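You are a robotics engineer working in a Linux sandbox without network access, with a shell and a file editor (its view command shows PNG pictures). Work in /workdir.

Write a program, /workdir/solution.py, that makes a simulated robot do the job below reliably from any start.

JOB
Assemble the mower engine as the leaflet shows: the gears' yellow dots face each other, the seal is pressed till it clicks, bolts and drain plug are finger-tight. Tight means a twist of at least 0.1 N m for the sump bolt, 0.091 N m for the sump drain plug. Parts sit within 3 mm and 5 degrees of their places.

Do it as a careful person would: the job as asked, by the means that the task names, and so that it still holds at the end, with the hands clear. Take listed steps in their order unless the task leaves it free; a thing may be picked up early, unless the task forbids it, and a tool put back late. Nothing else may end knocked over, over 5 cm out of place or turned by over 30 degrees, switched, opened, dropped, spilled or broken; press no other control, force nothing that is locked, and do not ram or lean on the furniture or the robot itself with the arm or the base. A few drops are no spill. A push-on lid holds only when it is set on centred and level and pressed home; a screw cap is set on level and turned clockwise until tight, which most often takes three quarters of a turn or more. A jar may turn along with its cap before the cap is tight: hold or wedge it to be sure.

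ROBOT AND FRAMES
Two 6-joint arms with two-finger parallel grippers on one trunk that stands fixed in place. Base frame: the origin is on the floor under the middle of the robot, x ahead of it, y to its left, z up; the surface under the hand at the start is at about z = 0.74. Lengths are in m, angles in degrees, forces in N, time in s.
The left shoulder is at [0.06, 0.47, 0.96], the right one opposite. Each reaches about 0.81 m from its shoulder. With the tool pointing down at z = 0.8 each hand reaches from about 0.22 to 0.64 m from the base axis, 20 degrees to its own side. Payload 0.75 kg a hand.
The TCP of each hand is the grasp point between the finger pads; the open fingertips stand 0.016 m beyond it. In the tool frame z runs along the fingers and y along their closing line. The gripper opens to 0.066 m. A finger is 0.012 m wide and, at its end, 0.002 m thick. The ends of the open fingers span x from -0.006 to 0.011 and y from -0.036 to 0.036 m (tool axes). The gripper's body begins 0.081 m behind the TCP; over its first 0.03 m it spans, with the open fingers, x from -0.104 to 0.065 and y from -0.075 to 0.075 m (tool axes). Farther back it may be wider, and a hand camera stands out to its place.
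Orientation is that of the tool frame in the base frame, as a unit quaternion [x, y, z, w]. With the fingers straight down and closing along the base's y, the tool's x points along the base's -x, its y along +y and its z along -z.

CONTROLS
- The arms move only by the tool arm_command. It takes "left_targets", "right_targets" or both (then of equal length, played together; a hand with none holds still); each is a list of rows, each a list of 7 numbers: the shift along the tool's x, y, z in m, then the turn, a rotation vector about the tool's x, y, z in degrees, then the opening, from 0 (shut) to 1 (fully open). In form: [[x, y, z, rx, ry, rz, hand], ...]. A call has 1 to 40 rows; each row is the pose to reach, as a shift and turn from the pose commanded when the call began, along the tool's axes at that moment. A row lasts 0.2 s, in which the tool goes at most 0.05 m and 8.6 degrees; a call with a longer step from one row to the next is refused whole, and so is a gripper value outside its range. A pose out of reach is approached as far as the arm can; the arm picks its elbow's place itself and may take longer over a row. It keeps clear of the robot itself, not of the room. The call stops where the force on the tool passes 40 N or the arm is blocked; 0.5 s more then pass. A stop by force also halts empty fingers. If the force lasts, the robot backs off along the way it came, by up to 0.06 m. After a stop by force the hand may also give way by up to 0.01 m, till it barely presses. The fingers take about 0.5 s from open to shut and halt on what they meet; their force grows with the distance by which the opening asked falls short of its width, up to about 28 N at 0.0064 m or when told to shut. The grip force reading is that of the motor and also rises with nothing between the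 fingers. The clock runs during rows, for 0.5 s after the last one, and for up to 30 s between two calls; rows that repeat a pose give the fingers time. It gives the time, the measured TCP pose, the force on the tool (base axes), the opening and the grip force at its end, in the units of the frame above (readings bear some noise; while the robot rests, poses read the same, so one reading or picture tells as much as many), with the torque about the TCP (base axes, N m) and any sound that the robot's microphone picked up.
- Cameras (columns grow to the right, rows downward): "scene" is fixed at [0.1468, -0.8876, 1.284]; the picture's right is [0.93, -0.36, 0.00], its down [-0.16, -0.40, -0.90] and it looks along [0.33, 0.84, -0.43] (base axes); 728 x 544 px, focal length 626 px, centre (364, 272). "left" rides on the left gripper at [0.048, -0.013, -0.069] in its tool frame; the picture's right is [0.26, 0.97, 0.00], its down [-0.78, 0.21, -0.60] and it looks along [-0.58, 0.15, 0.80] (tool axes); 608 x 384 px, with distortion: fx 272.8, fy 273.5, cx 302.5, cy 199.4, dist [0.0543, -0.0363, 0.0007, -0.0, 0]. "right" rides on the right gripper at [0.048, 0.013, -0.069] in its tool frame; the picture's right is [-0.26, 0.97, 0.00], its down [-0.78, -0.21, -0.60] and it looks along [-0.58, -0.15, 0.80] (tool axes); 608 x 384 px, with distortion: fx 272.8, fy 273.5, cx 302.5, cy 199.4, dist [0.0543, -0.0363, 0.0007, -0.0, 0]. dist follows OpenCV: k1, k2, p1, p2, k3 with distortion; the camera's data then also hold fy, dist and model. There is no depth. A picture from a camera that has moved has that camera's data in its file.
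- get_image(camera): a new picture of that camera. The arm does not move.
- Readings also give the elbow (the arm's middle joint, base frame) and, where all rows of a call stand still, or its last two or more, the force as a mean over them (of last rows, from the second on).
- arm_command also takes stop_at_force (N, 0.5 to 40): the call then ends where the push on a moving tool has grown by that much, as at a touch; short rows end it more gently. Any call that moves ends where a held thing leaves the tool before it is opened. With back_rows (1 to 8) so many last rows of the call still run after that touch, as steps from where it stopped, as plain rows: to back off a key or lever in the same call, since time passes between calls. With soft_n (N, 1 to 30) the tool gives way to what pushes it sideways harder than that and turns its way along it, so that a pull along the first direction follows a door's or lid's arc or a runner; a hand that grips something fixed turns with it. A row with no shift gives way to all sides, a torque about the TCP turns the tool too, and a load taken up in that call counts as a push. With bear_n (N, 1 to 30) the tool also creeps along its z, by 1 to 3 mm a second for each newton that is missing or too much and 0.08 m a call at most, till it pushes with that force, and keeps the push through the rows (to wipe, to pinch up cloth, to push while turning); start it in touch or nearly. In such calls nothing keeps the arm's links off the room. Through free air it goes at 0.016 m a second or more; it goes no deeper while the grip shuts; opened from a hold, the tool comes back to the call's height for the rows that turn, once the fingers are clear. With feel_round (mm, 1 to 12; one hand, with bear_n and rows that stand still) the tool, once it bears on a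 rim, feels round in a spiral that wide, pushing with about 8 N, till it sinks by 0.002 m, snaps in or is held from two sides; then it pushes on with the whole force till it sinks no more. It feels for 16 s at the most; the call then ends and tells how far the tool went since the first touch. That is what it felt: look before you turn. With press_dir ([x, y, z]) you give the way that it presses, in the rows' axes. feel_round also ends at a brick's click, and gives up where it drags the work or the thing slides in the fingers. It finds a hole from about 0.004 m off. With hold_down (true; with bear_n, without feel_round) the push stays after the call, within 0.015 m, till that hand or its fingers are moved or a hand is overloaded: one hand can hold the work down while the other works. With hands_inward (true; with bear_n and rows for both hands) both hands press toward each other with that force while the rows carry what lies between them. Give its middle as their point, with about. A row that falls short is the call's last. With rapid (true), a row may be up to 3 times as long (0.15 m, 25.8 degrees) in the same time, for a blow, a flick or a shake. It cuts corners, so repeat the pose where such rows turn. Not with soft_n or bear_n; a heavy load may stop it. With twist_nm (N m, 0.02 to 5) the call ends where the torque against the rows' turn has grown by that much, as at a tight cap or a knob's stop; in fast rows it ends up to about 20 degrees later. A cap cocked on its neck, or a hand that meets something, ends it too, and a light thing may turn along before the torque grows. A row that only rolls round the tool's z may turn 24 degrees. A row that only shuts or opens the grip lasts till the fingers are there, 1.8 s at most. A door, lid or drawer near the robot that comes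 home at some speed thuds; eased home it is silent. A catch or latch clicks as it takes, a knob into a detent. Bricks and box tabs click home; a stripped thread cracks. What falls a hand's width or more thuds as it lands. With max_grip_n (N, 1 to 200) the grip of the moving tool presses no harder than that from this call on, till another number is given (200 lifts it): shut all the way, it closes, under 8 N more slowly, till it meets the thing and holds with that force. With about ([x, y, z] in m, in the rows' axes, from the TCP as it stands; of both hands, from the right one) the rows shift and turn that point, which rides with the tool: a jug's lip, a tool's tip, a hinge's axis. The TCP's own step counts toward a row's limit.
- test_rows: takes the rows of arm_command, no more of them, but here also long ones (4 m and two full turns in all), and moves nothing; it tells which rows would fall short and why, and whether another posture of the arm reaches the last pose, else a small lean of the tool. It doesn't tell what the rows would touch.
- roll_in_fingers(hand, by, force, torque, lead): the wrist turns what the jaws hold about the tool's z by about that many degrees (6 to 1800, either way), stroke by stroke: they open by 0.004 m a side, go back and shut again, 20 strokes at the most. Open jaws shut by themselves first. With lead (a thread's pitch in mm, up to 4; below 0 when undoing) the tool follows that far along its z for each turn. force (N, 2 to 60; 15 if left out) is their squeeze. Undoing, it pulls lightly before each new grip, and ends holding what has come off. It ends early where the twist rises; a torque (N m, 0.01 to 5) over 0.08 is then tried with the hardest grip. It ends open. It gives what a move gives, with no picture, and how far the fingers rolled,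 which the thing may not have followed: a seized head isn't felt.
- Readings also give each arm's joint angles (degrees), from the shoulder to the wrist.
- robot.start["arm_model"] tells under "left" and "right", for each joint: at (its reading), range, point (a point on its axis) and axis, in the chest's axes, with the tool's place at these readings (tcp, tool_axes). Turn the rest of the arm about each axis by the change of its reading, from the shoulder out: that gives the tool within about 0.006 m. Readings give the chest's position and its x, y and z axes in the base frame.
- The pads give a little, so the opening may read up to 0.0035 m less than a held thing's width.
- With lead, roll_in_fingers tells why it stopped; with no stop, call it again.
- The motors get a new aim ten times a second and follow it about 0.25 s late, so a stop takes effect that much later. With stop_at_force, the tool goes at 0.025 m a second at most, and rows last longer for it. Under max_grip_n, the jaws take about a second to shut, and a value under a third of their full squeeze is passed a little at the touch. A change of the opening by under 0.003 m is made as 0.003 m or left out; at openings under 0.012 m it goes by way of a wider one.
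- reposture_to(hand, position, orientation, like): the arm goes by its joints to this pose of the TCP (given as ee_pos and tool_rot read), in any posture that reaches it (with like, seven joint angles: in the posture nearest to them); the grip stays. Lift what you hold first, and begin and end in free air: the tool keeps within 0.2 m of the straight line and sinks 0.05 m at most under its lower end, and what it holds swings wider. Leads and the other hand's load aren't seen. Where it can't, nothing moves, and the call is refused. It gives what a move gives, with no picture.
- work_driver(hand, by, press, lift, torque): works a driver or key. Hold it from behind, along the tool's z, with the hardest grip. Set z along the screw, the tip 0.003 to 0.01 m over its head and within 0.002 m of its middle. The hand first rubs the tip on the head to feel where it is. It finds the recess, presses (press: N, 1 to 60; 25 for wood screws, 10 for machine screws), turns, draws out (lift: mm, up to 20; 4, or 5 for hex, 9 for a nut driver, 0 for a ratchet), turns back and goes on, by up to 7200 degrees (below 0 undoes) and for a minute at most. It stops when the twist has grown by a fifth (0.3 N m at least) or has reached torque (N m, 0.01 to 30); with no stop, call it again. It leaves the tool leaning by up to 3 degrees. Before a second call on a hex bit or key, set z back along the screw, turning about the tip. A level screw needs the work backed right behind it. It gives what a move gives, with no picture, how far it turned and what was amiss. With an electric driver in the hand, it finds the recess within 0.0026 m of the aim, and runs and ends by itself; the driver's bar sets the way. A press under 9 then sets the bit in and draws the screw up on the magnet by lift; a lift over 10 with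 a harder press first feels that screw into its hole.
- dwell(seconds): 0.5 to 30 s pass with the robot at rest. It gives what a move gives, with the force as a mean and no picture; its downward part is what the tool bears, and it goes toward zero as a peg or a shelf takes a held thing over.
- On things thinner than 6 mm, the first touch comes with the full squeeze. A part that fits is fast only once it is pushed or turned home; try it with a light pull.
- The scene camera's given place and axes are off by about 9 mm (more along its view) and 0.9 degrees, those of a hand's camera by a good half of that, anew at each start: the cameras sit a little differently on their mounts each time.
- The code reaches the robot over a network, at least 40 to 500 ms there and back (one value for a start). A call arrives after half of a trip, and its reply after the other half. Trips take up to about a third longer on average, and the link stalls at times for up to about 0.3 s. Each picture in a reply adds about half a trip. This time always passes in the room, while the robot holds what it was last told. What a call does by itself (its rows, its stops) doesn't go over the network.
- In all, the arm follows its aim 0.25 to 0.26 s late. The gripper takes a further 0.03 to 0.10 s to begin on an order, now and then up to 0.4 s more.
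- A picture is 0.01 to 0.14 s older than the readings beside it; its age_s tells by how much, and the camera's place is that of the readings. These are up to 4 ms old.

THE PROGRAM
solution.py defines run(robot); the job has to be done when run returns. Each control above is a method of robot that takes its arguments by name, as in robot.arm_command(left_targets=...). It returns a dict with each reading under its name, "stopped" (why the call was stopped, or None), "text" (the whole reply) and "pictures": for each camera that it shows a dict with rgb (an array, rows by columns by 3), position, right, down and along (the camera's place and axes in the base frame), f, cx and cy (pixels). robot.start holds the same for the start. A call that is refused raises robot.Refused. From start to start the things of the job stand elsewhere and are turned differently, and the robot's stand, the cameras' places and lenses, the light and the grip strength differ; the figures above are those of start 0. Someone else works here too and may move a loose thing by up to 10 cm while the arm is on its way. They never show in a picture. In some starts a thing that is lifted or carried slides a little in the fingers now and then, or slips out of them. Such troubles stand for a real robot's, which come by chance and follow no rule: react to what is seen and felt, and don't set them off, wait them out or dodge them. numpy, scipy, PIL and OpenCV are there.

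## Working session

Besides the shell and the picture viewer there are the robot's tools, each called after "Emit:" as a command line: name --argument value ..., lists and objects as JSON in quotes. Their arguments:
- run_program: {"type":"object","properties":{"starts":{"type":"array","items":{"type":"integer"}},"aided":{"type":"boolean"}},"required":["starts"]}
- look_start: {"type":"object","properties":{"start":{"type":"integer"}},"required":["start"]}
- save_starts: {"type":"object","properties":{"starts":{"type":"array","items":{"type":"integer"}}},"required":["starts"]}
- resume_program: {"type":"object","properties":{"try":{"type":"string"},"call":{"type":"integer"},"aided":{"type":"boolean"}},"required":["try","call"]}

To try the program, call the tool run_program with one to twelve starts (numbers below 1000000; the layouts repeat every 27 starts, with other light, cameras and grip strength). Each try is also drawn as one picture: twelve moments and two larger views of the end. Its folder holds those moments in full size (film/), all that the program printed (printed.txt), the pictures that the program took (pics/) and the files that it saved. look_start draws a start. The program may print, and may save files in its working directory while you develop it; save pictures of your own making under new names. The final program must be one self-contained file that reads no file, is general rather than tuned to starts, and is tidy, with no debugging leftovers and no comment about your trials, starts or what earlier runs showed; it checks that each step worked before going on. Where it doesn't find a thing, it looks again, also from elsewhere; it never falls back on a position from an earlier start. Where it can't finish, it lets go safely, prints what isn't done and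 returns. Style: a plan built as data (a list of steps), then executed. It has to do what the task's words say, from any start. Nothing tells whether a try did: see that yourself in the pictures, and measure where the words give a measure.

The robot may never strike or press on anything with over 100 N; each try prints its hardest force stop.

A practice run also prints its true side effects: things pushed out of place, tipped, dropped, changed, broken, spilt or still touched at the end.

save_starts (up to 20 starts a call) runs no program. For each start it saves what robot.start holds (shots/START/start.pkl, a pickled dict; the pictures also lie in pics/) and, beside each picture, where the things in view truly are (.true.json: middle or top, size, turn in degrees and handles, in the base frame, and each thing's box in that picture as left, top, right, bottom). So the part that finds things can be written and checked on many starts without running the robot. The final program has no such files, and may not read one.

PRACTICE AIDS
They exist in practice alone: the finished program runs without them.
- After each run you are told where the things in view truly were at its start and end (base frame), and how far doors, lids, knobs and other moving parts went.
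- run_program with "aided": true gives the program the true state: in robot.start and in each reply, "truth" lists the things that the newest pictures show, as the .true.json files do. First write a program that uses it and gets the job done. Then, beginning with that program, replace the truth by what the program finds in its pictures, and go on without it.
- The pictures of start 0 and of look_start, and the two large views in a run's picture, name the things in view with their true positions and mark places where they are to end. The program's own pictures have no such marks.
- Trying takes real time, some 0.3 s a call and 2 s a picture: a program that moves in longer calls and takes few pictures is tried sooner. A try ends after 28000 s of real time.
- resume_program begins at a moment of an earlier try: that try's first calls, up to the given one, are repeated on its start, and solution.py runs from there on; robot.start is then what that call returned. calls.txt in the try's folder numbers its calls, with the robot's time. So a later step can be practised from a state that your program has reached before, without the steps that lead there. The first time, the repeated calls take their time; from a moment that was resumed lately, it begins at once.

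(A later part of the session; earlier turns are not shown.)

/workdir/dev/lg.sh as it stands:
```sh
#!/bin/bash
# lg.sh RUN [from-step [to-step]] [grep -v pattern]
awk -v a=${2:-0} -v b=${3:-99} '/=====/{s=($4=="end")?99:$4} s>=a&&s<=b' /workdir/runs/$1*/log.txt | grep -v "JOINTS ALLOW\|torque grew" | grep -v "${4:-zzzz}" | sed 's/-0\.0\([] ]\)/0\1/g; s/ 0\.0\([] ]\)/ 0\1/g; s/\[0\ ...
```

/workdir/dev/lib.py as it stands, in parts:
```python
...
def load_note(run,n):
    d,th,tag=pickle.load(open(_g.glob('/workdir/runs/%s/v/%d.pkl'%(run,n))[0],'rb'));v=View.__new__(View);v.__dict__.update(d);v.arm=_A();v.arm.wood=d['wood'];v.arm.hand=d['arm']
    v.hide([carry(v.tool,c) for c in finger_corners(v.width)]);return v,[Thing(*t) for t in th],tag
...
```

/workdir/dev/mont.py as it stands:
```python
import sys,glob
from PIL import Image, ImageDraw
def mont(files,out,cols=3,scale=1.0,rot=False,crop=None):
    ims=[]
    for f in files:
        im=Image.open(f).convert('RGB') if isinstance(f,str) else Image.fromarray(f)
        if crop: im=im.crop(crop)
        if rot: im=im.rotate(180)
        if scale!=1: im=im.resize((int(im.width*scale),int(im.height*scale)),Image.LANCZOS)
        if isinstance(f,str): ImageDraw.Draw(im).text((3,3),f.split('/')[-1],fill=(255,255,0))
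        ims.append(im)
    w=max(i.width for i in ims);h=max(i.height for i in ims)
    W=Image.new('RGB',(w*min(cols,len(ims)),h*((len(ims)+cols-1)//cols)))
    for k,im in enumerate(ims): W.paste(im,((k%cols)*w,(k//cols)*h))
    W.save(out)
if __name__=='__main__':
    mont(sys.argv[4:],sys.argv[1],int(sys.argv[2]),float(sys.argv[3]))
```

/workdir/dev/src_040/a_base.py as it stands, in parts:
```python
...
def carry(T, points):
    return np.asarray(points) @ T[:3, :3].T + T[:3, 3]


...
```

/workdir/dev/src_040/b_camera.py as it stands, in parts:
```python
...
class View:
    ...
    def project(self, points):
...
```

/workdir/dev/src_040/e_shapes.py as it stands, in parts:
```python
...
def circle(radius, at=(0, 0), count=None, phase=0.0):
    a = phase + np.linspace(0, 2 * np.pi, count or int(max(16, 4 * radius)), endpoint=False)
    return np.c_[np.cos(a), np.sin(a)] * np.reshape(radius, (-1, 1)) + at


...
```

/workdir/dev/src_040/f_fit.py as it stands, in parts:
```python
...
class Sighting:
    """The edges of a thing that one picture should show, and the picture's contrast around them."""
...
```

Emit:
run_program --starts '[3,6,12,4,1,5]' --aided true

```text
start 3: the program ran to its end; ended at 1790 s after 998 calls; force stops 0; side effects: en gasket broken; en bolt1 is still touched; picture: runs/041_start3/film.png
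truly, at the start (base frame, m): timing gear middle [0.431, -0.2, 0.747], turned -153.0 degrees; camshaft middle [0.643, -0.378, 0.778], turned 62.0 degrees; governor gear middle [0.609, -0.122, 0.749], turned 91.0 degrees; governor sleeve middle [0.516, -0.434, 0.749], turned 118.0 degrees; thrust washer middle [0.43, -0.125, 0.741], turned -10.0 degrees; ball bearing middle [0.534, 0.173, 0.746], turned -38.0 degrees; dowel pin middle [0.559, -0.444, 0.75], turned 126.0 degrees; dowel pin middle [0.401, -0.267, 0.75], turned -92.0 degrees; sump gasket middle [0.377, 0.305, 0.755], turned -84.0 degrees; sump cover middle [0.664, 0.33, 0.76], turned -114.0 degrees; drive pulley middle [0.327, -0.439, 0.751], turned 175.0 degrees; oil seal middle [0.317, -0.353, 0.744], turned -114.0 degrees; sump drain plug middle [0.337, -0.234, 0.75], turned 18.0 degrees; sump bolt middle [0.427, -0.329, 0.746], turned -43.0 degrees; sump bolt middle [0.452, 0.155, 0.746], turned -86.0 degrees; sump bolt middle [0.357, -0.162, 0.747], turned -169.0 degrees
truly, at the end (base frame, m): sump gasket middle [0.447, 0.014, 0.813], turned -90.0 degrees; sump cover middle [0.447, 0.014, 0.834], turned -90.0 degrees; drive pulley middle [0.327, -0.439, 0.751], turned 175.0 degrees; oil seal middle [0.317, -0.353, 0.744], turned -114.0 degrees; sump drain plug middle [0.337, -0.234, 0.75], turned 18.0 degrees; sump bolt middle [0.321, -0.112, 0.793], turned -102.0 degrees; sump bolt middle [0.452, 0.155, 0.746], turned -86.0 degrees; sump bolt middle [0.507, -0.057, 0.825], turned 138.0 degrees; sump bolt middle [0.398, 0.072, 0.825], turned -153.0 degrees; bolt rack middle [0.527, -0.275, 0.756], turned -90.0 degrees; washer rest middle [0.435, -0.385, 0.746], turned -90.0 degrees; gasket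 rest middle [0.378, 0.3, 0.747], turned -84.0 degrees
Trouble: the washer is not in the fingers.
Trouble: the bolt does not go in.
Trouble: the right arm was stopped on its way.
Trouble: the right arm was stopped on its way.
Trouble: the right arm was stopped on its way.
Trouble: the right arm was stopped on its way.
failed 12 bolt the bolt could not be fitted

start 6: the program ran to its end; ended at 1522 s after 806 calls; force stops 0; side effects: en gasket broken; picture: runs/041_start6/film.png
truly, at the start (base frame, m): timing gear middle [0.278, -0.077, 0.747], turned 128.0 degrees; camshaft middle [0.482, -0.058, 0.778], turned 109.0 degrees; governor gear middle [0.384, -0.101, 0.749], turned -48.0 degrees; governor sleeve middle [0.339, -0.381, 0.749], turned 82.0 degrees; thrust washer middle [0.352, -0.274, 0.741], turned 156.0 degrees; ball bearing middle [0.264, 0.163, 0.746], turned -12.0 degrees; dowel pin middle [0.531, -0.411, 0.75], turned -6.0 degrees; dowel pin middle [0.573, -0.027, 0.75], turned 175.0 degrees; sump gasket middle [0.377, 0.357, 0.755], turned -62.0 degrees; sump cover middle [0.604, 0.337, 0.76], turned -173.0 degrees; drive pulley middle [0.29, -0.349, 0.751], turned 88.0 degrees; oil seal middle [0.703, -0.325, 0.744], turned 109.0 degrees; sump drain plug middle [0.48, -0.41, 0.75], turned 68.0 degrees; sump bolt middle [0.359, -0.421, 0.746], turned -147.0 degrees; sump bolt middle [0.485, -0.364, 0.746], turned -140.0 degrees; sump bolt middle [0.263, -0.151, 0.747], turned -120.0 degrees
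truly, at the end (base frame, m): timing gear middle [0.395, 0.086, 0.809], turned -65.0 degrees; camshaft middle [0.42, 0.032, 0.804], turned -65.0 degrees; governor gear middle [0.359, 0.038, 0.812], turned 26.0 degrees; governor sleeve middle [0.359, 0.037, 0.823], turned -75.0 degrees; ball bearing middle [0.395, 0.085, 0.824], turned -13.0 degrees; dowel pin middle [0.401, 0.144, 0.813], turned -9.0 degrees; dowel pin middle [0.392, -0.015, 0.813], turned 175.0 degrees; sump gasket middle [0.391, 0.067, 0.823], turned -91.0 degrees; sump cover middle [0.604, 0.337, 0.76], turned -173.0 degrees; drive pulley middle [0.29, -0.349, 0.751], turned 88.0 degrees; oil seal middle [0.703, -0.325, 0.744], turned 109.0 degrees; sump drain plug middle [0.48, -0.41, 0.75], turned 68.0 degrees; sump bolt middle [0.359, -0.421, 0.746], turned -147.0 degrees; sump bolt middle [0.485, -0.364, 0.746], turned -140.0 degrees; sump bolt middle [0.263, -0.151, 0.747], turned -120.0 degrees; sump bolt middle [0.34, -0.179, 0.747], turned 37.0 degrees
Trouble: the gasket does not show in its place.
Trouble: the gasket is not to be seen.
Trouble: the gasket is not to be seen.
Trouble: the gasket is not to be seen.
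Trouble: the gasket is not to be seen.
failed 8 gasket the gasket could not be fitted

start 12: the program ran to its end; ended at 602 s after 377 calls; force stops 0; side effects: none; picture: runs/041_start12/film.png
truly, at the start (base frame, m): timing gear middle [0.315, 0.076, 0.747], turned -104.0 degrees; camshaft middle [0.451, -0.193, 0.769], turned 39.0 degrees; governor gear middle [0.592, -0.532, 0.749], turned 99.0 degrees; governor sleeve middle [0.362, -0.273, 0.749], turned -64.0 degrees; thrust washer middle [0.34, -0.193, 0.741], turned 47.0 degrees; ball bearing middle [0.619, -0.267, 0.746], turned -174.0 degrees; dowel pin middle [0.313, -0.14, 0.75], turned -167.0 degrees; dowel pin middle [0.664, -0.342, 0.75], turned -42.0 degrees; sump gasket middle [0.46, 0.202, 0.755], turned -75.0 degrees; sump cover middle [0.685, 0.273, 0.76], turned -79.0 degrees; drive pulley middle [0.322, -0.38, 0.751], turned -141.0 degrees; oil seal middle [0.309, -0.054, 0.744], turned 150.0 degrees; sump drain plug middle [0.619, -0.143, 0.75], turned 101.0 degrees; sump bolt middle [0.602, -0.333, 0.746], turned 17.0 degrees; sump bolt middle [0.671, -0.399, 0.747], turned 60.0 degrees; sump bolt middle [0.406, -0.315, 0.747], turned 87.0 degrees
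truly, at the end (base frame, m): timing gear middle [0.445, -0.015, 0.809], turned -65.0 degrees; camshaft middle [0.47, -0.068, 0.804], turned -63.0 degrees; governor gear middle [0.409, -0.062, 0.812], turned -154.0 degrees; governor sleeve middle [0.409, -0.062, 0.823], turned -42.0 degrees; thrust washer middle [0.445, -0.015, 0.817], turned -89.0 degrees; ball bearing middle [0.445, -0.015, 0.83], turned -138.0 degrees; dowel pin middle [0.313, -0.14, 0.75], turned -167.0 degrees; dowel pin middle [0.664, -0.342, 0.75], turned -42.0 degrees; sump gasket middle [0.46, 0.202, 0.755], turned -75.0 degrees; sump cover middle [0.685, 0.273, 0.76], turned -79.0 degrees; drive pulley middle [0.322, -0.38, 0.751], turned -141.0 degrees; oil seal middle [0.309, -0.054, 0.744], turned 150.0 degrees; sump drain plug middle [0.619, -0.143, 0.75], turned 101.0 degrees; sump bolt middle [0.602, -0.333, 0.746], turned 17.0 degrees; sump bolt middle [0.671, -0.399, 0.747], turned 60.0 degrees; sump bolt middle [0.406, -0.315, 0.747], turned 87.0 degrees
Trouble: the washer is not in the fingers.
Trouble: the bearing does not go home.
Trouble: the bearing does not go home.
Trouble: the bearing does not go home.
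Trouble: the bearing does not go home.
Trouble: the bearing does not go home.
failed 5 bearing the bearing could not be fitted

start 4: the program ran to its end; ended at 1038 s after 628 calls; force stops 0; side effects: none; picture: runs/041_start4/film.png
truly, at the start (base frame, m): timing gear middle [0.26, -0.108, 0.747], turned 165.0 degrees; camshaft middle [0.522, -0.57, 0.778], turned 16.0 degrees; governor gear middle [0.314, -0.467, 0.749], turned 124.0 degrees; governor sleeve middle [0.291, -0.554, 0.749], turned 112.0 degrees; thrust washer middle [0.389, -0.548, 0.741], turned 93.0 degrees; ball bearing middle [0.345, -0.343, 0.746], turned -87.0 degrees; dowel pin middle [0.264, -0.176, 0.75], turned 145.0 degrees; dowel pin middle [0.262, -0.252, 0.75], turned 12.0 degrees; sump gasket middle [0.339, 0.195, 0.755], turned -99.0 degrees; sump cover middle [0.558, 0.199, 0.76], turned -98.0 degrees; drive pulley middle [0.38, -0.256, 0.751], turned 173.0 degrees; oil seal middle [0.302, -0.233, 0.744], turned 6.0 degrees; sump drain plug middle [0.54, -0.153, 0.75], turned -6.0 degrees; sump bolt middle [0.46, 0.04, 0.746], turned 87.0 degrees; sump bolt middle [0.415, -0.332, 0.746], turned 117.0 degrees; sump bolt middle [0.594, -0.446, 0.747], turned -59.0 degrees
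truly, at the end (base frame, m): timing gear middle [0.395, -0.065, 0.809], turned -65.0 degrees; camshaft middle [0.419, -0.118, 0.804], turned -65.0 degrees; governor gear middle [0.359, -0.113, 0.812], turned -155.0 degrees; governor sleeve middle [0.358, -0.113, 0.823], turned 148.0 degrees; ball bearing middle [0.395, -0.065, 0.824], turned -88.0 degrees; dowel pin middle [0.401, -0.006, 0.813], turned -74.0 degrees; dowel pin middle [0.392, -0.165, 0.814], turned 60.0 degrees; sump gasket middle [0.394, -0.085, 0.824], turned -90.0 degrees; sump cover middle [0.558, 0.199, 0.76], turned -98.0 degrees; drive pulley middle [0.38, -0.256, 0.751], turned 173.0 degrees; oil seal middle [0.302, -0.233, 0.744], turned 6.0 degrees; sump drain plug middle [0.54, -0.153, 0.75], turned -6.0 degrees; sump bolt middle [0.46, 0.04, 0.746], turned 87.0 degrees; sump bolt middle [0.415, -0.332, 0.746], turned 117.0 degrees; sump bolt middle [0.594, -0.446, 0.747], turned -59.0 degrees; sump bolt middle [0.532, -0.231, 0.747], turned 174.0 degrees
Trouble: the gasket does not show in its place.
Trouble: the gasket is not to be seen.
Trouble: the gasket is not to be seen.
Trouble: the gasket is not to be seen.
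Trouble: the gasket is not to be seen.
failed 8 gasket the gasket could not be fitted

start 1: the program ran to its end; ended at 615 s after 419 calls; force stops 2, the hardest at 49 N; side effects: en dowel1 is still touched; picture: runs/041_start1/film.png
truly, at the start (base frame, m): timing gear middle [0.268, -0.02, 0.747], turned 146.0 degrees; camshaft middle [0.479, -0.296, 0.783], turned -35.0 degrees; governor gear middle [0.266, -0.188, 0.749], turned 84.0 degrees; governor sleeve middle [0.324, -0.109, 0.749], turned 46.0 degrees; thrust washer middle [0.394, -0.019, 0.741], turned 170.0 degrees; ball bearing middle [0.285, -0.327, 0.746], turned -164.0 degrees; dowel pin middle [0.655, -0.212, 0.75], turned -88.0 degrees; dowel pin middle [0.268, 0.037, 0.75], turned -26.0 degrees; sump gasket middle [0.347, 0.395, 0.755], turned -71.0 degrees; sump cover middle [0.592, 0.433, 0.76], turned 168.0 degrees; drive pulley middle [0.365, -0.357, 0.751], turned -158.0 degrees; oil seal middle [0.258, 0.113, 0.744], turned -28.0 degrees; sump drain plug middle [0.483, -0.041, 0.75], turned -172.0 degrees; sump bolt middle [0.537, -0.012, 0.747], turned -143.0 degrees; sump bolt middle [0.502, 0.209, 0.747], turned -70.0 degrees; sump bolt middle [0.552, 0.061, 0.747], turned 61.0 degrees
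truly, at the end (base frame, m): timing gear middle [0.395, 0.135, 0.809], turned -65.0 degrees; camshaft middle [0.42, 0.082, 0.804], turned -65.0 degrees; governor gear middle [0.359, 0.087, 0.812], turned -159.0 degrees; governor sleeve middle [0.359, 0.088, 0.823], turned -108.0 degrees; ball bearing middle [0.395, 0.135, 0.824], turned -163.0 degrees; dowel pin middle [0.268, -0.038, 0.763], turned -87.0 degrees; dowel pin middle [0.401, 0.194, 0.813], turned -32.0 degrees; sump gasket middle [0.347, 0.395, 0.755], turned -71.0 degrees; sump cover middle [0.592, 0.433, 0.76], turned 168.0 degrees; drive pulley middle [0.365, -0.357, 0.751], turned -158.0 degrees; oil seal middle [0.258, 0.113, 0.744], turned -28.0 degrees; sump drain plug middle [0.483, -0.041, 0.75], turned -172.0 degrees; sump bolt middle [0.537, -0.012, 0.747], turned -143.0 degrees; sump bolt middle [0.502, 0.209, 0.747], turned -70.0 degrees; sump bolt middle [0.552, 0.061, 0.747], turned 61.0 degrees; sump bolt middle [0.584, 0.125, 0.747], turned -57.0 degrees
Trouble: the right arm is held up.
Trouble: the right arm is held up.
Trouble: the right arm is held up.
Trouble: the right arm is held up.
Trouble: the right arm is held up.
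failed 7 dowel the dowel could not be fitted

start 5: the program ran to its end; ended at 427 s after 331 calls; force stops 0; side effects: none; picture: runs/041_start5/film.png
truly, at the start (base frame, m): timing gear middle [0.601, -0.142, 0.747], turned 157.0 degrees; camshaft middle [0.554, -0.473, 0.778], turned -76.0 degrees; governor gear middle [0.366, -0.385, 0.749], turned 124.0 degrees; governor sleeve middle [0.312, -0.197, 0.749], turned 48.0 degrees; thrust washer middle [0.361, -0.204, 0.741], turned -53.0 degrees; ball bearing middle [0.326, -0.277, 0.746], turned -65.0 degrees; dowel pin middle [0.531, -0.162, 0.75], turned -13.0 degrees; dowel pin middle [0.451, -0.397, 0.754], turned 94.0 degrees; sump gasket middle [0.414, 0.235, 0.755], turned -125.0 degrees; sump cover middle [0.678, 0.283, 0.76], turned 149.0 degrees; drive pulley middle [0.453, -0.511, 0.751], turned -22.0 degrees; oil seal middle [0.674, -0.373, 0.744], turned 150.0 degrees; sump drain plug middle [0.654, -0.406, 0.75], turned 56.0 degrees; sump bolt middle [0.345, -0.137, 0.746], turned 154.0 degrees; sump bolt middle [0.316, 0.055, 0.747], turned -68.0 degrees; sump bolt middle [0.442, -0.22, 0.747], turned -92.0 degrees
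truly, at the end (base frame, m): timing gear middle [0.445, -0.015, 0.809], turned -64.0 degrees; camshaft middle [0.47, -0.068, 0.804], turned -63.0 degrees; governor gear middle [0.409, -0.063, 0.812], turned -154.0 degrees; governor sleeve middle [0.408, -0.063, 0.823], turned 74.0 degrees; thrust washer middle [0.445, -0.015, 0.817], turned 113.0 degrees; ball bearing middle [0.445, -0.015, 0.831], turned 117.0 degrees; dowel pin middle [0.531, -0.162, 0.75], turned -13.0 degrees; dowel pin middle [0.451, -0.397, 0.754], turned 94.0 degrees; sump gasket middle [0.414, 0.235, 0.755], turned -125.0 degrees; sump cover middle [0.678, 0.283, 0.76], turned 149.0 degrees; drive pulley middle [0.453, -0.511, 0.751], turned -22.0 degrees; oil seal middle [0.674, -0.373, 0.744], turned 150.0 degrees; sump drain plug middle [0.654, -0.406, 0.75], turned 56.0 degrees; sump bolt middle [0.345, -0.137, 0.746], turned 154.0 degrees; sump bolt middle [0.316, 0.055, 0.747], turned -68.0 degrees; sump bolt middle [0.442, -0.22, 0.747], turned -92.0 degrees
Trouble: the bearing does not go home.
Trouble: the bearing does not go home.
Trouble: the bearing does not go home.
Trouble: the bearing does not go home.
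Trouble: the bearing does not go home.
failed 5 bearing the bearing could not be fitted
```

```bash
cd /workdir; pkill top; sed -n '30,43p' /tmp/top.log | cut -c1-100; grep "=====" runs/041_start3/log.txt | awk '{printf "%s %s %s/%s/%s; ", $4,$5,$2,$(NF-2),$NF}'; echo; W=120 dev/lg.sh 041_start12 4 5 'recognise\|at grip' | head -52
```

```text
 9280 agent     20   0  458216 149516  52504 S   2.3   3.7   0:05.04 python3.13
 9296 agent     20   0  458200 149788  52864 S   1.2   3.7   0:04.22 python3.13
--
  PID USER      PR  NI    VIRT    RES    SHR S  %CPU  %MEM     TIME+ COMMAND
 9280 agent     20   0  536968 228268  52504 S   3.8   5.6   0:07.34 python3.13
 9266 agent     20   0  458132 149532  52596 S   2.5   3.7   0:06.42 python3.13
 9296 agent     20   0  536952 228612  52864 S   2.5   5.6   0:05.74 python3.13
 9284 agent     20   0  536984 228480  52704 S   2.3   5.6   0:06.02 python3.13
 9304 agent     20   0  458236 149928  52924 S   2.0   3.7   0:05.74 python3.13
 9288 agent     20   0  536948 228464  52560 S   1.9   5.6   0:06.90 python3.13
--
  PID USER      PR  NI    VIRT    RES    SHR S  %CPU  %MEM     TIME+ COMMAND
 9266 agent     20   0  502296 193704  52596 S   4.3   4.7   0:08.99 python3.13
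 9288 agent     20   0  458196 149712  52560 S   3.1   3.7   0:08.77 python3.13
0 timing 9/6/1; 1 camshaft 65/75/2; 2 governor 178/190/5; 3 sleeve 211/226/6; 4 washer 251/275/7; 5 bearing 475/506/21; 6 dowel 580/637/24; 7 dowel 691/740/28; 8 gasket 753/796/30; 9 cover 836/915/33; 10 bolt 1168/1385/36; 11 bolt 1352/1605/40; 12 bolt 1669/2054/44; 
137 ===== 4 washer real 215 cpu 6
137 pick washer right 0.33 H(-0.5,0,0) 10.00
150 shut 33.60 31.00 [2.8 0 2.3 0.2 -0.3 -1.0]
151 STOPPED stopped in row 3 (right hand): the held thing left the tool; the commanded pose is now the measured one
152 slid? 0.14 0.73 [1.9 -0.1 11.2 0 -31.0 -0.2]
152 measure washer [1.9 -0.1 11.2 0 -31.0 -0.2] 0.73 0.00 #28
152 TROUBLE the washer is not in the fingers
153 measure washer [-0.2 0.1 0.3 -0.1 -0.2 0.1] 0.76 0.00 #29
227 stock dowel [0.7 -0.3 0.8] 0.79
227 found (dowel [667.3 -341.5 750.1] 0.00 0.79)
227 pick washer right 0.33 H(-0.5,0,0) 10.00
242 shut 33.90 30.60 [0.5 0 1.0 0 0.5 0.1]
244 measure washer [-0.8 0 0 0.1 -0.1 -0.1] 0.91 33.90 #32
246 measure washer [0.6 0 0 0 -1.2 0] 1.03 33.90 #33
250 over mouth [-0.1 -0.7 -2.5 -0.3 0.1 0.4]
251 dipped -8.32 [0.9 0.6 0 0.5 -0.6 0.6] [-6.6 -8.0 -1.1]
252 measure washer [0.1 0 -0.3 0.1 0.5 0] 1.07 33.90 #34
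254 seated 0.29 [-0.2 -0.1 0 0.2 0 1.0] [-6.9 -7.9 -0.6]
258 gauge washer [0.9 0.2 0.6 0 0 -171.1] 0.64 0.95 #35
258 true washer z 0.5 yaw -89.00 tilt 0 engine -64.8
258 ===== 5 bearing real 442 cpu 29
258 pick bearing right 0.42 H(3,0,0) 10.00
269 shut 42.30 30.90 [-2.0 0 2.6 0.1 -0.1 -0.3]
271 slid? 0.89 0.89 [0.5 -0.1 -1.4 0.1 -0.6 -0.1]
271 measure bearing [0.3 -0.1 -0.9 0.1 -0.7 0] 0.89 42.30 #38
273 measure bearing [0.1 0.1 -0.2 0.1 0 -0.1] 0.94 42.30 #39
274 over mouth [-0.6 -0.5 -2.7 -0.1 0 -0.1]
275 dipped -6.94 [-0.2 -0.3 0 0.2 -0.4 -0.1] [-0.2 -0.4 1.1]
276 measure bearing [0 0 0.1 -0.1 0 -0.1] 0.98 42.30 #40
277 over mouth [-0.5 -0.3 -2.3 -0.2 0.1 -0.1]
278 dipped -3.59 [-0.7 0.2 0 0.1 0.1 -0.2] [-2.5 -4.0 3.4]
279 bear 8 [0.5 -0.8 -2.0 -0.2 0 0.1] [4.1 5.2 10.4]
280 measure bearing [0.3 0 -0.2 -0.1 -0.1 -0.1] 0.99 42.00 #41
282 bear 8 [0.9 -0.5 -0.3 -0.3 0.2 0] [-3.9 -3.9 10.4]
282 seated 1.16 [-0.8 0.6 0 0.3 -0.2 0] [-3.9 -3.9 10.4]
286 gauge bearing [0 0.2 36.0 0 0.1 35.0] 35.98 1.04 #42
286 stand right 4.10 8.00
296 bear 8 [0.1 -0.3 36.6 0.1 -0.2 -0.1] [0.2 -0.1 8.3]
297 bear 8 [0.2 -0.4 36.5 0 0 -0.1] [-3.4 -2.8 9.9]
298 bear 14 [0 -0.6 35.3 -0.2 0.1 -0.1] [-3.2 -2.8 17.7]
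299 bear 14 [0.1 -0.6 35.2 -0.1 0 -0.1] [4.1 4.2 22.4]
300 bear 20 [0.1 -0.7 35.2 -0.2 0.1 -0.1] [-2.4 -3.4 22.3]
301 bear 26 [0.1 -0.7 34.9 -0.2 0 -0.1] [3.6 3.5 33.3]
301 pressed [0.1 -0.7 31.9 -0.2 0 -0.1] [3.6 3.5 33.3]
304 gauge bearing [-0.4 -0.3 31.7 0 -0.1 35.0] 31.70 0.91 #43
304 TROUBLE the bearing does not go home
305 gauge bearing [-0.5 -0.3 31.8 0 -0.1 35.0] 31.80 0.91 #44
305 stand right 4.10 8.00
312 bear 8 [0.7 0.2 33.0 0.1 -0.2 0.1] [-0.8 -2.5 8.5]
313 bear 8 [0.4 0.3 33.0 0 -0.2 0.1] [-2.1 -1.2 9.1]
314 bear 14 [0.6 -0.2 32.0 0 -0.1 0] [5.2 6.2 20.4]
315 bear 14 [0.5 -0.2 31.9 0 -0.1 0] [6.1 5.2 20.5]
```

```bash
cd /workdir; for s in 12 5 3 6 4 1; do echo "== $s"; W=100 dev/lg.sh 041_start$s 5 5 'recognise\|at grip\|measure\|slid\|over mouth\|shut\|TROUBLE\|=====' | awk '/ bear /{printf "%s:%s ", $3,$6; next} /gauge/{printf "G%s ", $6; next} /pressed/{printf "P%s\n",$5; next} /dipped|seated/{printf "%s%s ", $2,$3; next} {printf "%s ", $0}' ; echo; done
```

```text
== 12
258 pick bearing right 0.42 H(3,0,0) 10.00 dipped-6.94 dipped-3.59 8:-2.0 8:-0.3 seated1.16 G36.0 286 stand right 4.10 8.00 8:36.6 8:36.5 14:35.3 14:35.2 20:35.2 26:34.9 P31.9
G31.7 G31.8 305 stand right 4.10 8.00 8:33.0 8:33.0 14:32.0 14:31.9 20:31.9 26:31.9 P28.9
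G28.7 G28.7 321 stand right 4.10 8.00 8:30.0 8:29.9 14:28.8 14:28.8 20:26.6 20:24.7 20:24.5 26:24.4 P21.4
G21.6 G21.6 343 stand right 4.10 8.00 8:24.2 14:23.1 14:23.1 20:23.2 26:22.7 P19.7
G17.8 G18.2 356 stand right 4.10 8.00 8:20.4 14:19.8 14:19.7 20:19.5 26:18.3 26:17.7 26:16.8 26:16.1 26:13.7 26:11.9 26:11.0 26:10.5 26:10.0 P7.0
G5.9 377 FAIL Traceback (most recent call last): File "/workdir/dev/lib.py", line 117, in drive try: S.carry_out(i,PLAN[i]);true_note(S,i) ~~~~~~~~~~~^^^^^^^^^^^ File "/workdir/dev/src/j_shop.py", line 451, in carry_out raise Trouble('the %s could not be fitted' % step.kind) lib.Trouble: the bearing could not be fitted  
== 5
218 pick bearing right 0.33 H(3,0,0) 10.00 dipped-8.35 dipped-3.37 8:-1.9 8:-0.5 seated0.99 G35.7 251 stand right 3.97 6.00 8:36.0 8:35.9 14:35.1 14:35.1 20:35.1 26:34.7 P31.7
G31.3 G31.2 266 stand right 3.97 6.00 8:31.1 8:31.0 14:30.3 14:30.2 20:30.0 26:28.4 26:26.8 26:25.9 26:25.7 P22.7
G22.2 G22.5 286 stand right 3.97 6.00 8:24.1 8:24.1 14:23.8 20:23.6 26:22.5 26:21.8 26:17.4 26:17.0 P14.0
G12.7 G14.2 305 stand right 3.97 6.00 8:16.9 14:16.8 20:16.8 26:13.9 26:13.8 P10.8
G7.1 G7.0 318 stand right 3.97 6.00 8:13.9 14:13.7 20:13.5 26:11.0 26:10.9 P7.9
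G6.7 331 FAIL Traceback (most recent call last): File "/workdir/dev/lib.py", line 117, in drive try: S.carry_out(i,PLAN[i]);true_note(S,i) ~~~~~~~~~~~^^^^^^^^^^^ File "/workdir/dev/src/j_shop.py", line 451, in carry_out raise Trouble('the %s could not be fitted' % step.kind) lib.Trouble: the bearing could not be fitted  
== 3
285 pick bearing left 0.19 H(3,0,0) 0.00 dipped-7.43 dipped-3.10 8:-1.5 8:-0.7 seated0.84 G35.0 329 stand left 2.54 2.00 8:28.0 8:26.2 8:26.1 14:18.3 14:12.6 14:8.3 14:3.8 14:3.8 20:3.5 26:3.0 P0
G1.0 352 true bearing z 0.1 yaw 3.00 tilt 0 engine -64.8 
== 6
265 pick bearing left 0.01 H(3,0,0) 0.00 dipped-6.17 dipped-2.76 8:1.6 dipped-2.92 8:-1.1 8:-0.4 seated1.06 G36.0 314 stand left 1.92 0.00 8:18.2 14:16.8 14:16.5 20:11.2 20:6.1 20:4.2 20:4.1 26:4.0 P1.0
G0.8 330 true bearing z 0.2 yaw -13.00 tilt 0 engine -64.9 
== 4
149 pick bearing right 0.01 H(3,0,0) 0.00 dipped-6.27 dipped-3.32 8:-3.0 seated0.78 G35.9 177 stand right 2.09 0.00 8:17.8 8:17.8 14:14.3 14:11.7 14:8.5 14:4.8 14:3.2 14:3.5 20:3.0 26:2.9 P-0.1
G0.6 195 true bearing z 0.1 yaw -88.00 tilt 0 engine -64.8 
== 1
230 pick bearing right 3.20 H(3,0,0) 0.00 246 down [-0.6 -0.6 -0.6 -0.2 0.2 0] 250 pick bearing left 0.01 H(3,0,0) 0.00 dipped-10.38 dipped-4.66 8:-0.1 seated1.36 G34.9 283 stand left 1.92 0.00 8:36.2 8:36.3 14:35.5 14:34.9 14:34.3 14:34.1 20:27.9 20:21.3 20:15.6 20:10.0 20:3.9 20:3.9 26:3.7 P0.7
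G0.7 309 true bearing z 0.3 yaw -163.00 tilt 0 engine -64.8 258 pick bearing right 0.42 H(3,0,0) 10.00 dipped-6.94 dipped-3.59 8:-2.0 8:-0.3 seated1.16 G36.0 286 stand right 4.10 8.00 8:36.6 8:36.5 14:35.3 14:35.2 20:35.2 26:34.9 P31.9
G31.7 G31.8 305 stand right 4.10 8.00 8:33.0 8:33.0 14:32.0 14:31.9 20:31.9 26:31.9 P28.9
G28.7 G28.7 321 stand right 4.10 8.00 8:30.0 8:29.9 14:28.8 14:28.8 20:26.6 20:24.7 20:24.5 26:24.4 P21.4
G21.6 G21.6 343 stand right 4.10 8.00 8:24.2 14:23.1 14:23.1 20:23.2 26:22.7 P19.7
G17.8 G18.2 356 stand right 4.10 8.00 8:20.4 14:19.8 14:19.7 20:19.5 26:18.3 26:17.7 26:16.8 26:16.1 26:13.7 26:11.9 26:11.0 26:10.5 26:10.0 P7.0
G5.9 377 FAIL Traceback (most recent call last): File "/workdir/dev/lib.py", line 117, in drive try: S.carry_out(i,PLAN[i]);true_note(S,i) ~~~~~~~~~~~^^^^^^^^^^^ File "/workdir/dev/src/j_shop.py", line 451, in carry_out raise Trouble('the %s could not be fitted' % step.kind) lib.Trouble: the bearing could not be fitted  
```

```bash
cd /workdir; for s in 12 3 5 6 4 1; do echo "== $s"; W=100 dev/lg.sh 041_start$s 4 4 'over mouth\|dipped\|stock\|found\|=====\|seated\|true' | grep -v "slid\|measure" | head -12; done; awk '$1>=139 && $1<=150 {printf "%d q ", $1; for(i=3;i<=8;i++) printf "%.2f ", $i*57.3; printf " aim-q "; for(i=9;i<=14;i++) printf "%.1f ", ($i-$(i-6))*57.3; printf " F %.0f %.0f %.0f\n", $15,$16,$17}' runs/041_start12/trace.txt
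```

```text
== 12
137 pick washer right 0.33 H(-0.5,0,0) 10.00
139 recognise washer [0 0.1 0 0 0.0 0] 1.04 #26
148 at grip [-0.6 0.1 -1.2 -0.5 0 0.2]
149 recognise washer [-0.2 0.1 -0.1 0 0.0 0] 1.00 #27
150 shut 33.60 31.00 [2.8 0 2.3 0.2 -0.3 -1.0]
151 STOPPED stopped in row 3 (right hand): the held thing left the tool; the commanded pose is now t
152 TROUBLE the washer is not in the fingers
227 pick washer right 0.33 H(-0.5,0,0) 10.00
229 recognise washer [-0.1 0.2 -0.1 0 0.0 0] 1.03 #30
240 at grip [-0.6 -1.3 -1.0 0.2 0.4 0.1]
241 recognise washer [0 0 0 0 0.0 0] 0.99 #31
242 shut 33.90 30.60 [0.5 0 1.0 0 0.5 0.1]
== 3
152 pick washer right 1.29 H(-0.5,0,0) 20.00
154 recognise washer [0 0.2 0.1 0 0.0 0] 1.02 #31
168 at grip [-0.3 -0.2 -1.6 -0.2 1.6 0.3]
169 recognise washer [0.2 0.1 0.1 0 0.0 0] 1.01 #32
170 shut 0.00 24.50 [-4.8 0 0.8 0 -0.8 0]
172 TROUBLE the washer is not in the fingers
246 pick washer right 1.29 H(-0.5,0,0) 20.00
248 recognise washer [0.1 0.1 0.1 0 0.0 0] 1.01 #35
259 at grip [-0.5 -0.2 -1.6 -0.1 1.3 0.2]
260 recognise washer [0.1 0.1 0 0.0 0 0.0] 1.00 #36
261 shut 33.60 33.20 [-2.1 0 0.8 0.1 -0.4 -0.2]
285 gauge washer [0.7 0.3 1.7 0 0 10.3] 1.74 0.94 #41
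== 5
185 pick washer right 0.33 H(-0.5,0,0) 10.00
187 recognise washer [-0.5 -0.1 -0.1 0 0.0 0] 1.02 #32
195 at grip [-0.8 0.1 -1.0 0 1.0 -0.2]
196 recognise washer [0.1 0 -0.1 0 0.0 0] 0.99 #33
197 shut 33.80 32.80 [0.8 0 0.8 0 0.9 0.1]
218 gauge washer [0.4 -0.1 1.5 0 0 179.5] 1.48 0.95 #37
== 6
229 pick washer right 1.50 H(-0.5,0,0) 20.00
231 recognise washer [-0.1 0.3 0 0.0 0 0.0] 1.01 #37
239 at grip [-0.4 -0.3 -1.0 0 0.0 0.2]
240 recognise washer [0.1 -0.2 -0.1 0 0.0 0] 0.94 #38
241 shut 33.60 32.70 [0.2 0 1.0 0.1 0 -0.4]
265 gauge washer [0.2 0.4 1.3 0 0 -140.4] 1.31 0.94 #42
== 4
118 pick washer right 0.01 H(-0.5,0,0) 0.00
120 recognise washer [-0.8 0.4 0.2 0 0.0 0] 1.01 #26
126 at grip [-0.3 -0.3 -0.6 0.1 0.1 -0.1]
127 recognise washer [-0.2 -0.1 0.2 0 0.0 0] 1.01 #27
128 shut 34.10 32.80 [1.0 0 0.6 0 -0.1 0]
149 gauge washer [-0.6 0.1 -0.3 0 0 -1.7] -0.25 1.00 #31
== 1
197 pick washer left 0.81 H(-0.5,0,0) 10.00
201 recognise washer [-0.1 0.7 0.2 0 0.0 0] 0.95 #41
208 at grip [-0.2 0.2 -1.1 0.2 -0.1 -0.1]
209 recognise washer [0.3 0.2 0 0 0.0 0] 0.86 #42
210 shut 33.80 30.20 [0.5 0 0.9 -0.1 0.5 -0.3]
230 gauge washer [0.2 0.6 2.0 0 0 0.3] 1.96 0.96 #46
137 pick washer right 0.33 H(-0.5,0,0) 10.00
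139 recognise washer [0 0.1 0 0 0.0 0] 1.04 #26
148 at grip [-0.6 0.1 -1.2 -0.5 0 0.2]
149 recognise washer [-0.2 0.1 -0.1 0 0.0 0] 1.00 #27
150 shut 33.60 31.00 [2.8 0 2.3 0.2 -0.3 -1.0]
151 STOPPED stopped in row 3 (right hand): the held thing left the tool; the commanded pose is now t
140 q 39.84 34.29 101.61 9.53 53.31 32.32  aim-q 0.1 -0.5 -0.5 0.2 -0.3 -0.5  F -4 -3 2
141 q 39.83 34.27 101.59 9.90 53.27 31.61  aim-q -0.0 -1.2 -0.3 0.1 -0.0 -0.1  F -2 -3 -0
142 q 39.85 34.84 102.00 9.82 51.89 31.70  aim-q 0.2 0.0 -0.2 -0.2 0.0 -0.0  F 1 -2 9
143 q 39.85 34.84 102.00 9.82 51.89 31.70  aim-q -0.0 -0.1 -0.3 0.3 -0.1 -0.3  F -3 -2 8
144 q 39.85 34.84 101.99 9.82 51.88 31.70  aim-q -0.0 -0.1 -0.3 0.4 -0.1 -0.4  F -2 -2 7
145 q 39.85 34.84 101.99 9.82 51.88 31.70  aim-q -0.0 -0.0 -0.3 0.4 -0.1 -0.5  F -4 -2 8
146 q 39.85 34.86 101.97 9.82 51.89 31.70  aim-q -0.0 -0.0 -0.3 0.4 -0.1 -0.6  F -3 -3 8
147 q 39.85 34.87 101.95 9.82 51.91 31.70  aim-q -0.0 0.0 -0.2 0.5 -0.1 -0.7  F -2 -2 10
148 q 39.69 34.91 101.89 10.19 52.08 31.20  aim-q 0.1 0.0 -0.2 0.1 -0.3 -0.2  F -3 -3 11
150 q 38.99 34.92 101.86 10.11 52.52 31.40  aim-q 0.8 0.0 -0.2 0.2 -0.7 -0.4  F -2 -4 13
```

```bash
cd /workdir; for s in 3 6 4; do echo "== $s"; W=130 dev/lg.sh 041_start$s 8 8 'stock\|found\|=====\|not to be' | head -42; done
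```

```text
== 3
465 pick gasket left 0.41 H(-1.5,0,0) 0.13
469 recognise gasket [-0.4 0.5 0.1 0 0 0] 1.00 #70
473 at grip [0.3 0 0 -0.1 -0.2 -0.1]
474 recognise gasket [-0.1 -0.1 0.2 0 0 -0.1] 0.89 #71
475 shut 17.70 3.90 [0.2 0 -0.2 0 0 -0.1]
477 slid? 0.39 0.78 [-4.1 -0.1 0.6 0.4 -0.5 4.0]
477 measure gasket [-4.1 -0.1 0.6 0.4 -0.5 4.0] 0.78 18.00 #72
479 measure gasket [0 -0.3 -0.1 -0.1 0.1 0.2] 0.79 18.00 #73
481 over mouth [-0.6 0.8 -2.8 0.5 0.1 -0.1]
482 dipped -6.29 [-0.1 0.2 0 0.0 -0.2 -0.1] [-0.8 1.3 3.4]
483 slid? 0.65 0.78 [0.5 -0.3 0.6 0.3 6.9 0]
483 measure gasket [0.5 -0.3 0.6 0.3 6.9 0] 0.78 18.00 #74
490 over mouth [-0.6 0.8 -3.5 0.2 0.5 0]
491 dipped -4.49 [-0.4 0 0.2 -0.2 0.2 -0.1] [0 -0.5 2.3]
492 slid? 0.65 0.85 [-0.3 0 -5.0 -4.8 1.8 0]
492 measure gasket [-0.3 0 -5.0 -4.8 1.8 0] 0.85 17.70 #75
502 over mouth [-0.2 0.4 -1.9 0.2 0.1 0]
503 STOPPED stopped in row 6 (left hand): the held thing left the tool; the commanded pose is now the measured one
503 dipped -9.09 [-0.7 0.5 0.1 -0.2 -0.4 -0.2] [2.3 -1.8 -0.1]
504 slid? 0.52 0.67 [-0.3 -0.1 -3.5 0.4 7.2 0.5]
504 measure gasket [-0.3 -0.1 -3.5 0.4 7.2 0.5] 0.67 18.30 #76
520 over mouth [-1.1 -0.4 -2.5 0.1 -0.2 0]
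521 dipped -2.67 [-1.6 -1.7 0 0 -0.6 0] [-1.9 3.0 4.3]
522 slid? 0.39 0.76 [0.4 0.1 3.8 -2.1 0.3 -0.1]
522 measure gasket [0.4 0.1 3.8 -2.1 0.3 -0.1] 0.76 18.00 #77
523 seated 0.39 [-1.9 0.4 0.1 -0.1 0.1 -0.3] [-5.4 4.9 0.5]
526 stand left 0.00 0.00
529 gauge gasket [-0.3 -0.9 -0.6 0 0 -0.2] -0.50 0.94 #78
529 true gasket z 0.1 yaw -90.00 tilt 0 engine -64.8
== 6
457 pick gasket left 0.41 H(-1.5,0,0) 0.04
459 recognise gasket [-0.1 -0.4 -0.1 0 0 -0.3] 0.96 #74
464 at grip [-0.5 -0.1 0.1 -0.1 0.1 -0.3]
465 recognise gasket [0.1 -0.1 0 0.0 0 0] 0.96 #75
466 shut 17.80 4.70 [1.2 0 0.6 0 0.2 0]
468 slid? 0.48 0.93 [-5.1 0.2 0.3 0.1 -0.6 3.4]
468 measure gasket [-5.1 0.2 0.3 0.1 -0.6 3.4] 0.93 17.80 #76
470 measure gasket [0.1 -0.4 -0.5 -0.5 -0.1 -0.3] 0.88 17.80 #77
479 over mouth [-0.5 0.5 -3.6 0.7 0.1 -0.1]
480 dipped -8.56 [1.4 -2.1 0.4 -0.5 -0.7 -0.1] [-1.5 2.6 3.7]
481 slid? 0.77 0.80 [-0.6 0.3 -2.8 -1.8 2.2 1.4]
481 measure gasket [-0.2 0 -0.9 -0.7 0.7 1.2] 0.77 17.60 #78
482 STOPPED stopped in row 3 (left hand): the held thing left the tool; the commanded pose is now the measured one
486 over mouth [-0.6 0.4 -3.1 0.3 0.4 0]
487 dipped -6.71 [0.5 -1.9 0.6 -0.6 -0.3 -0.1] [-0.4 0 3.1]
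488 slid? 0.33 0.67 [-5.8 -1.6 12.2 2.8 -1.1 1.9]
488 measure gasket [-5.8 -1.6 12.2 2.8 -1.1 1.9] 0.67 16.60 #79
498 over mouth [-0.4 1.2 -2.5 0.3 0.1 0]
499 dipped -8.86 [1.3 0 0.6 -0.6 -0.4 -0.1] [-1.4 2.8 0.9]
500 slid? 0.36 0.54 [-0.2 -0.6 -1.2 -0.8 0.4 2.6]
500 measure gasket [-0.2 -0.6 -1.2 -0.8 0.4 2.6] 0.54 16.60 #80
502 over mouth [-0.6 0.8 -3.2 0.2 0.4 0]
503 dipped -8.09 [-0.1 -2.2 0.7 -0.7 -0.3 -0.2] [-1.2 0.8 2.7]
504 slid? 0.47 0.47 [-2.1 0.3 2.6 -0.3 0.9 -3.2]
504 measure gasket [-0.7 -0.3 0.3 0.2 -1.6 0.6] 0.47 16.60 #81
507 stand left 0.00 0.00
510 gauge gasket [0.2 0.7 5.2 4.0 -0.5 -0.5] 9.42 0.69 #82
510 stand right 0.90 0.00
514 gauge gasket [0.6 0.1 -2.3 -0.1 0.2 -0.1] -2.21 0.72 #83
514 stand left 2.12 0.00
518 gauge gasket [-0.2 0 -2.0 -0.1 0.1 0.2] -1.85 0.69 #84
518 TROUBLE the gasket does not show in its place
806 FAIL Traceback (most recent call last):
File "/workdir/dev/lib.py", line 117, in drive
try: S.carry_out(i,PLAN[i]);true_note(S,i)
~~~~~~~~~~~^^^^^^^^^^^
File "/workdir/dev/src/j_shop.py", line 451, in carry_out
raise Trouble('the %s could not be fitted' % step.kind)
lib.Trouble: the gasket could not be fitted

== 4
289 pick gasket left 0.41 H(-1.5,0,0) 0.24
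293 recognise gasket [-0.2 0.3 -0.2 0 0 0] 1.00 #55
296 at grip [-0.4 0.6 -0.3 0.1 0 0]
297 recognise gasket [0.1 -0.3 0.1 0 0 0.1] 0.93 #56
298 shut 17.90 3.40 [-0.1 0 0.6 0 0 -0.1]
300 slid? 0.37 0.89 [-4.3 -0.1 0.1 0.7 -0.9 4.7]
300 measure gasket [-4.3 -0.1 0.1 0.7 -0.9 4.7] 0.89 17.90 #57
302 measure gasket [0.1 -0.1 0 0.1 0.1 0.1] 0.90 17.90 #58
310 over mouth [-0.4 0.4 -2.8 0.5 0.1 0]
311 dipped -7.89 [0.6 -1.7 0.3 -0.3 -0.3 0] [-3.6 7.5 1.6]
312 slid? 0.68 0.72 [-0.9 0.2 0.2 0.4 2.7 0.6]
312 measure gasket [-0.1 0 0.8 0.5 0.4 0.3] 0.68 17.70 #59
318 over mouth [-0.4 0.4 -1.8 0.3 0.1 0]
319 dipped -5.37 [0.1 -0.6 0.3 -0.3 -0.1 0] [-0.6 0.9 1.3]
320 slid? 0.49 0.67 [0.3 0 0 -0.3 8.8 0]
320 measure gasket [0.3 0 0 -0.3 8.8 0] 0.67 17.70 #60
325 over mouth [-0.1 0.2 -2.8 0.1 0.2 0]
326 dipped -5.35 [0.4 -0.3 0.4 -0.4 0 0] [-1.1 2.7 1.5]
327 slid? 0.59 0.70 [-0.7 -0.1 3.2 0.7 3.1 0.2]
327 measure gasket [-0.7 -0.1 3.2 0.7 3.1 0.2] 0.70 17.70 #61
327 seated 0.93 [2.7 0.7 3.4 -3.2 1.3 0.2] [-1.1 2.7 1.5]
330 stand left 0.00 0.00
333 gauge gasket [0.3 -0.4 -2.8 0 0.0 -0.3] -2.81 0.81 #62
333 stand right 0.85 0.00
337 gauge gasket [0.3 0.2 -2.0 0 0.2 0] -2.00 0.78 #63
337 stand right 1.57 0.00
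339 gauge gasket [-0.2 0.2 -2.3 -0.1 -0.3 -0.1] -2.21 0.77 #64
339 TROUBLE the gasket does not show in its place
628 FAIL Traceback (most recent call last):
File "/workdir/dev/lib.py", line 117, in drive
try: S.carry_out(i,PLAN[i]);true_note(S,i)
~~~~~~~~~~~^^^^^^^^^^^
File "/workdir/dev/src/j_shop.py", line 451, in carry_out
raise Trouble('the %s could not be fitted' % step.kind)
lib.Trouble: the gasket could not be fitted
```

```bash
cd /workdir/dev; cat show.py; OMP_NUM_THREADS=1 python show.py 041_start4 58 59 -full
```

```text
"""show.py RUN n n n ... [-w half_mm] [-raw] -> v/a.png"""
from lib import *
a=sys.argv[1:];raw='-raw' in a;full='-full' in a;half=None
if '-w' in a: i=a.index('-w');half=float(a[i+1])*MM;del a[i:i+2]
a=[x for x in a if x[0]!='-'];ims=[]
for x in a[1:]:
    run,n=x.split(':') if ':' in x else (a[0],x)
    v,th,tag=load_note(run+'*' if '_' not in run else run,int(n))
    if full or not th: im=(255*(v.rgb/255)**.7).astype(np.uint8)
    else: im=overlay(v,[] if raw else th,th[0].middle,half or min(th[0].radius*1.5+6*MM,.09),330)
    im=np.ascontiguousarray(im);cv2.putText(im,'%s %s'%(n,tag),(3,12),0,.45,(255,255,0));ims.append(im)
mont(ims,'/workdir/v/a.png',2 if full else 4)
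```

View /workdir/v/a.png

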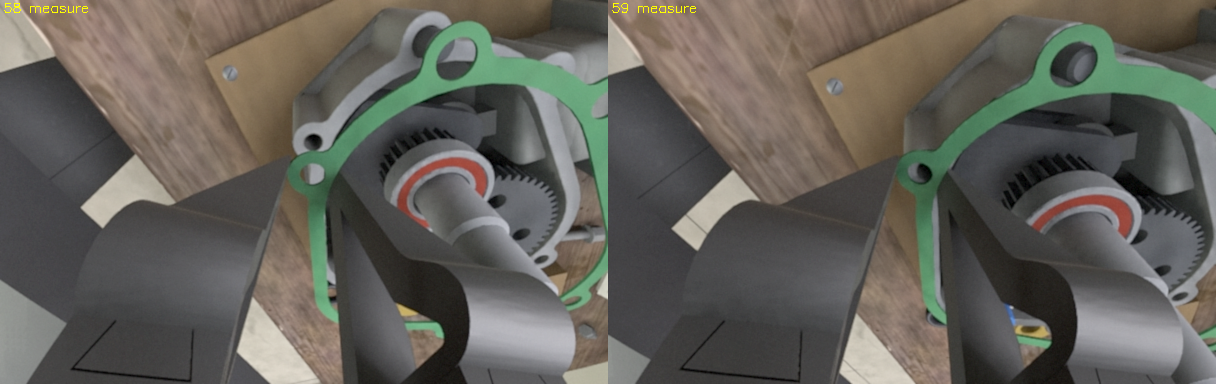

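```bash
cd /workdir/dev; cat > showfull.py <<'E'
"""showfull.py RUN n n .. [-k zoom] [-c u0 v0 u1 v1] -> whole picture with the fitted edges"""
from lib import *
a=sys.argv[1:];k=2;c=(0,0,608,384)
if '-k' in a: i=a.index('-k');k=float(a[i+1]);del a[i:i+2]
if '-c' in a: i=a.index('-c');c=tuple(map(int,a[i+1:i+5]));del a[i:i+5]
ims=[]
for x in a[1:]:
    run,n=x.split(':') if ':' in x else (a[0],x)
    v,th,tag=load_note(run,int(n));M=np.array([[k,0,-k*c[0]],[0,k,-k*c[1]]],float)
    im=cv2.warpAffine(v.rgb,M,(int(k*(c[2]-c[0])),int(k*(c[3]-c[1]))),flags=cv2.INTER_CUBIC);im=(255*(im/255)**.7).astype(np.uint8)
    for t in th:
        s=Sighting(t,v,[],0)
        for u in v.project(carry(t.T,s.points))@M[:,:2].T+M[:,2]: cv2.circle(im,tuple(int(x) for x in np.round(u*8)),9,(255,0,255),-1,cv2.LINE_AA,3)
    cv2.putText(im,'%s %s'%(n,tag),(3,12),0,.45,(255,255,0));ims.append(im)
mont(ims,'/workdir/v/a.png',2)
E
OMP_NUM_THREADS=1 python showfull.py 041_start4 58 59 -k 2.2 -c 270 0 608 384
```

```text
(no output)
```

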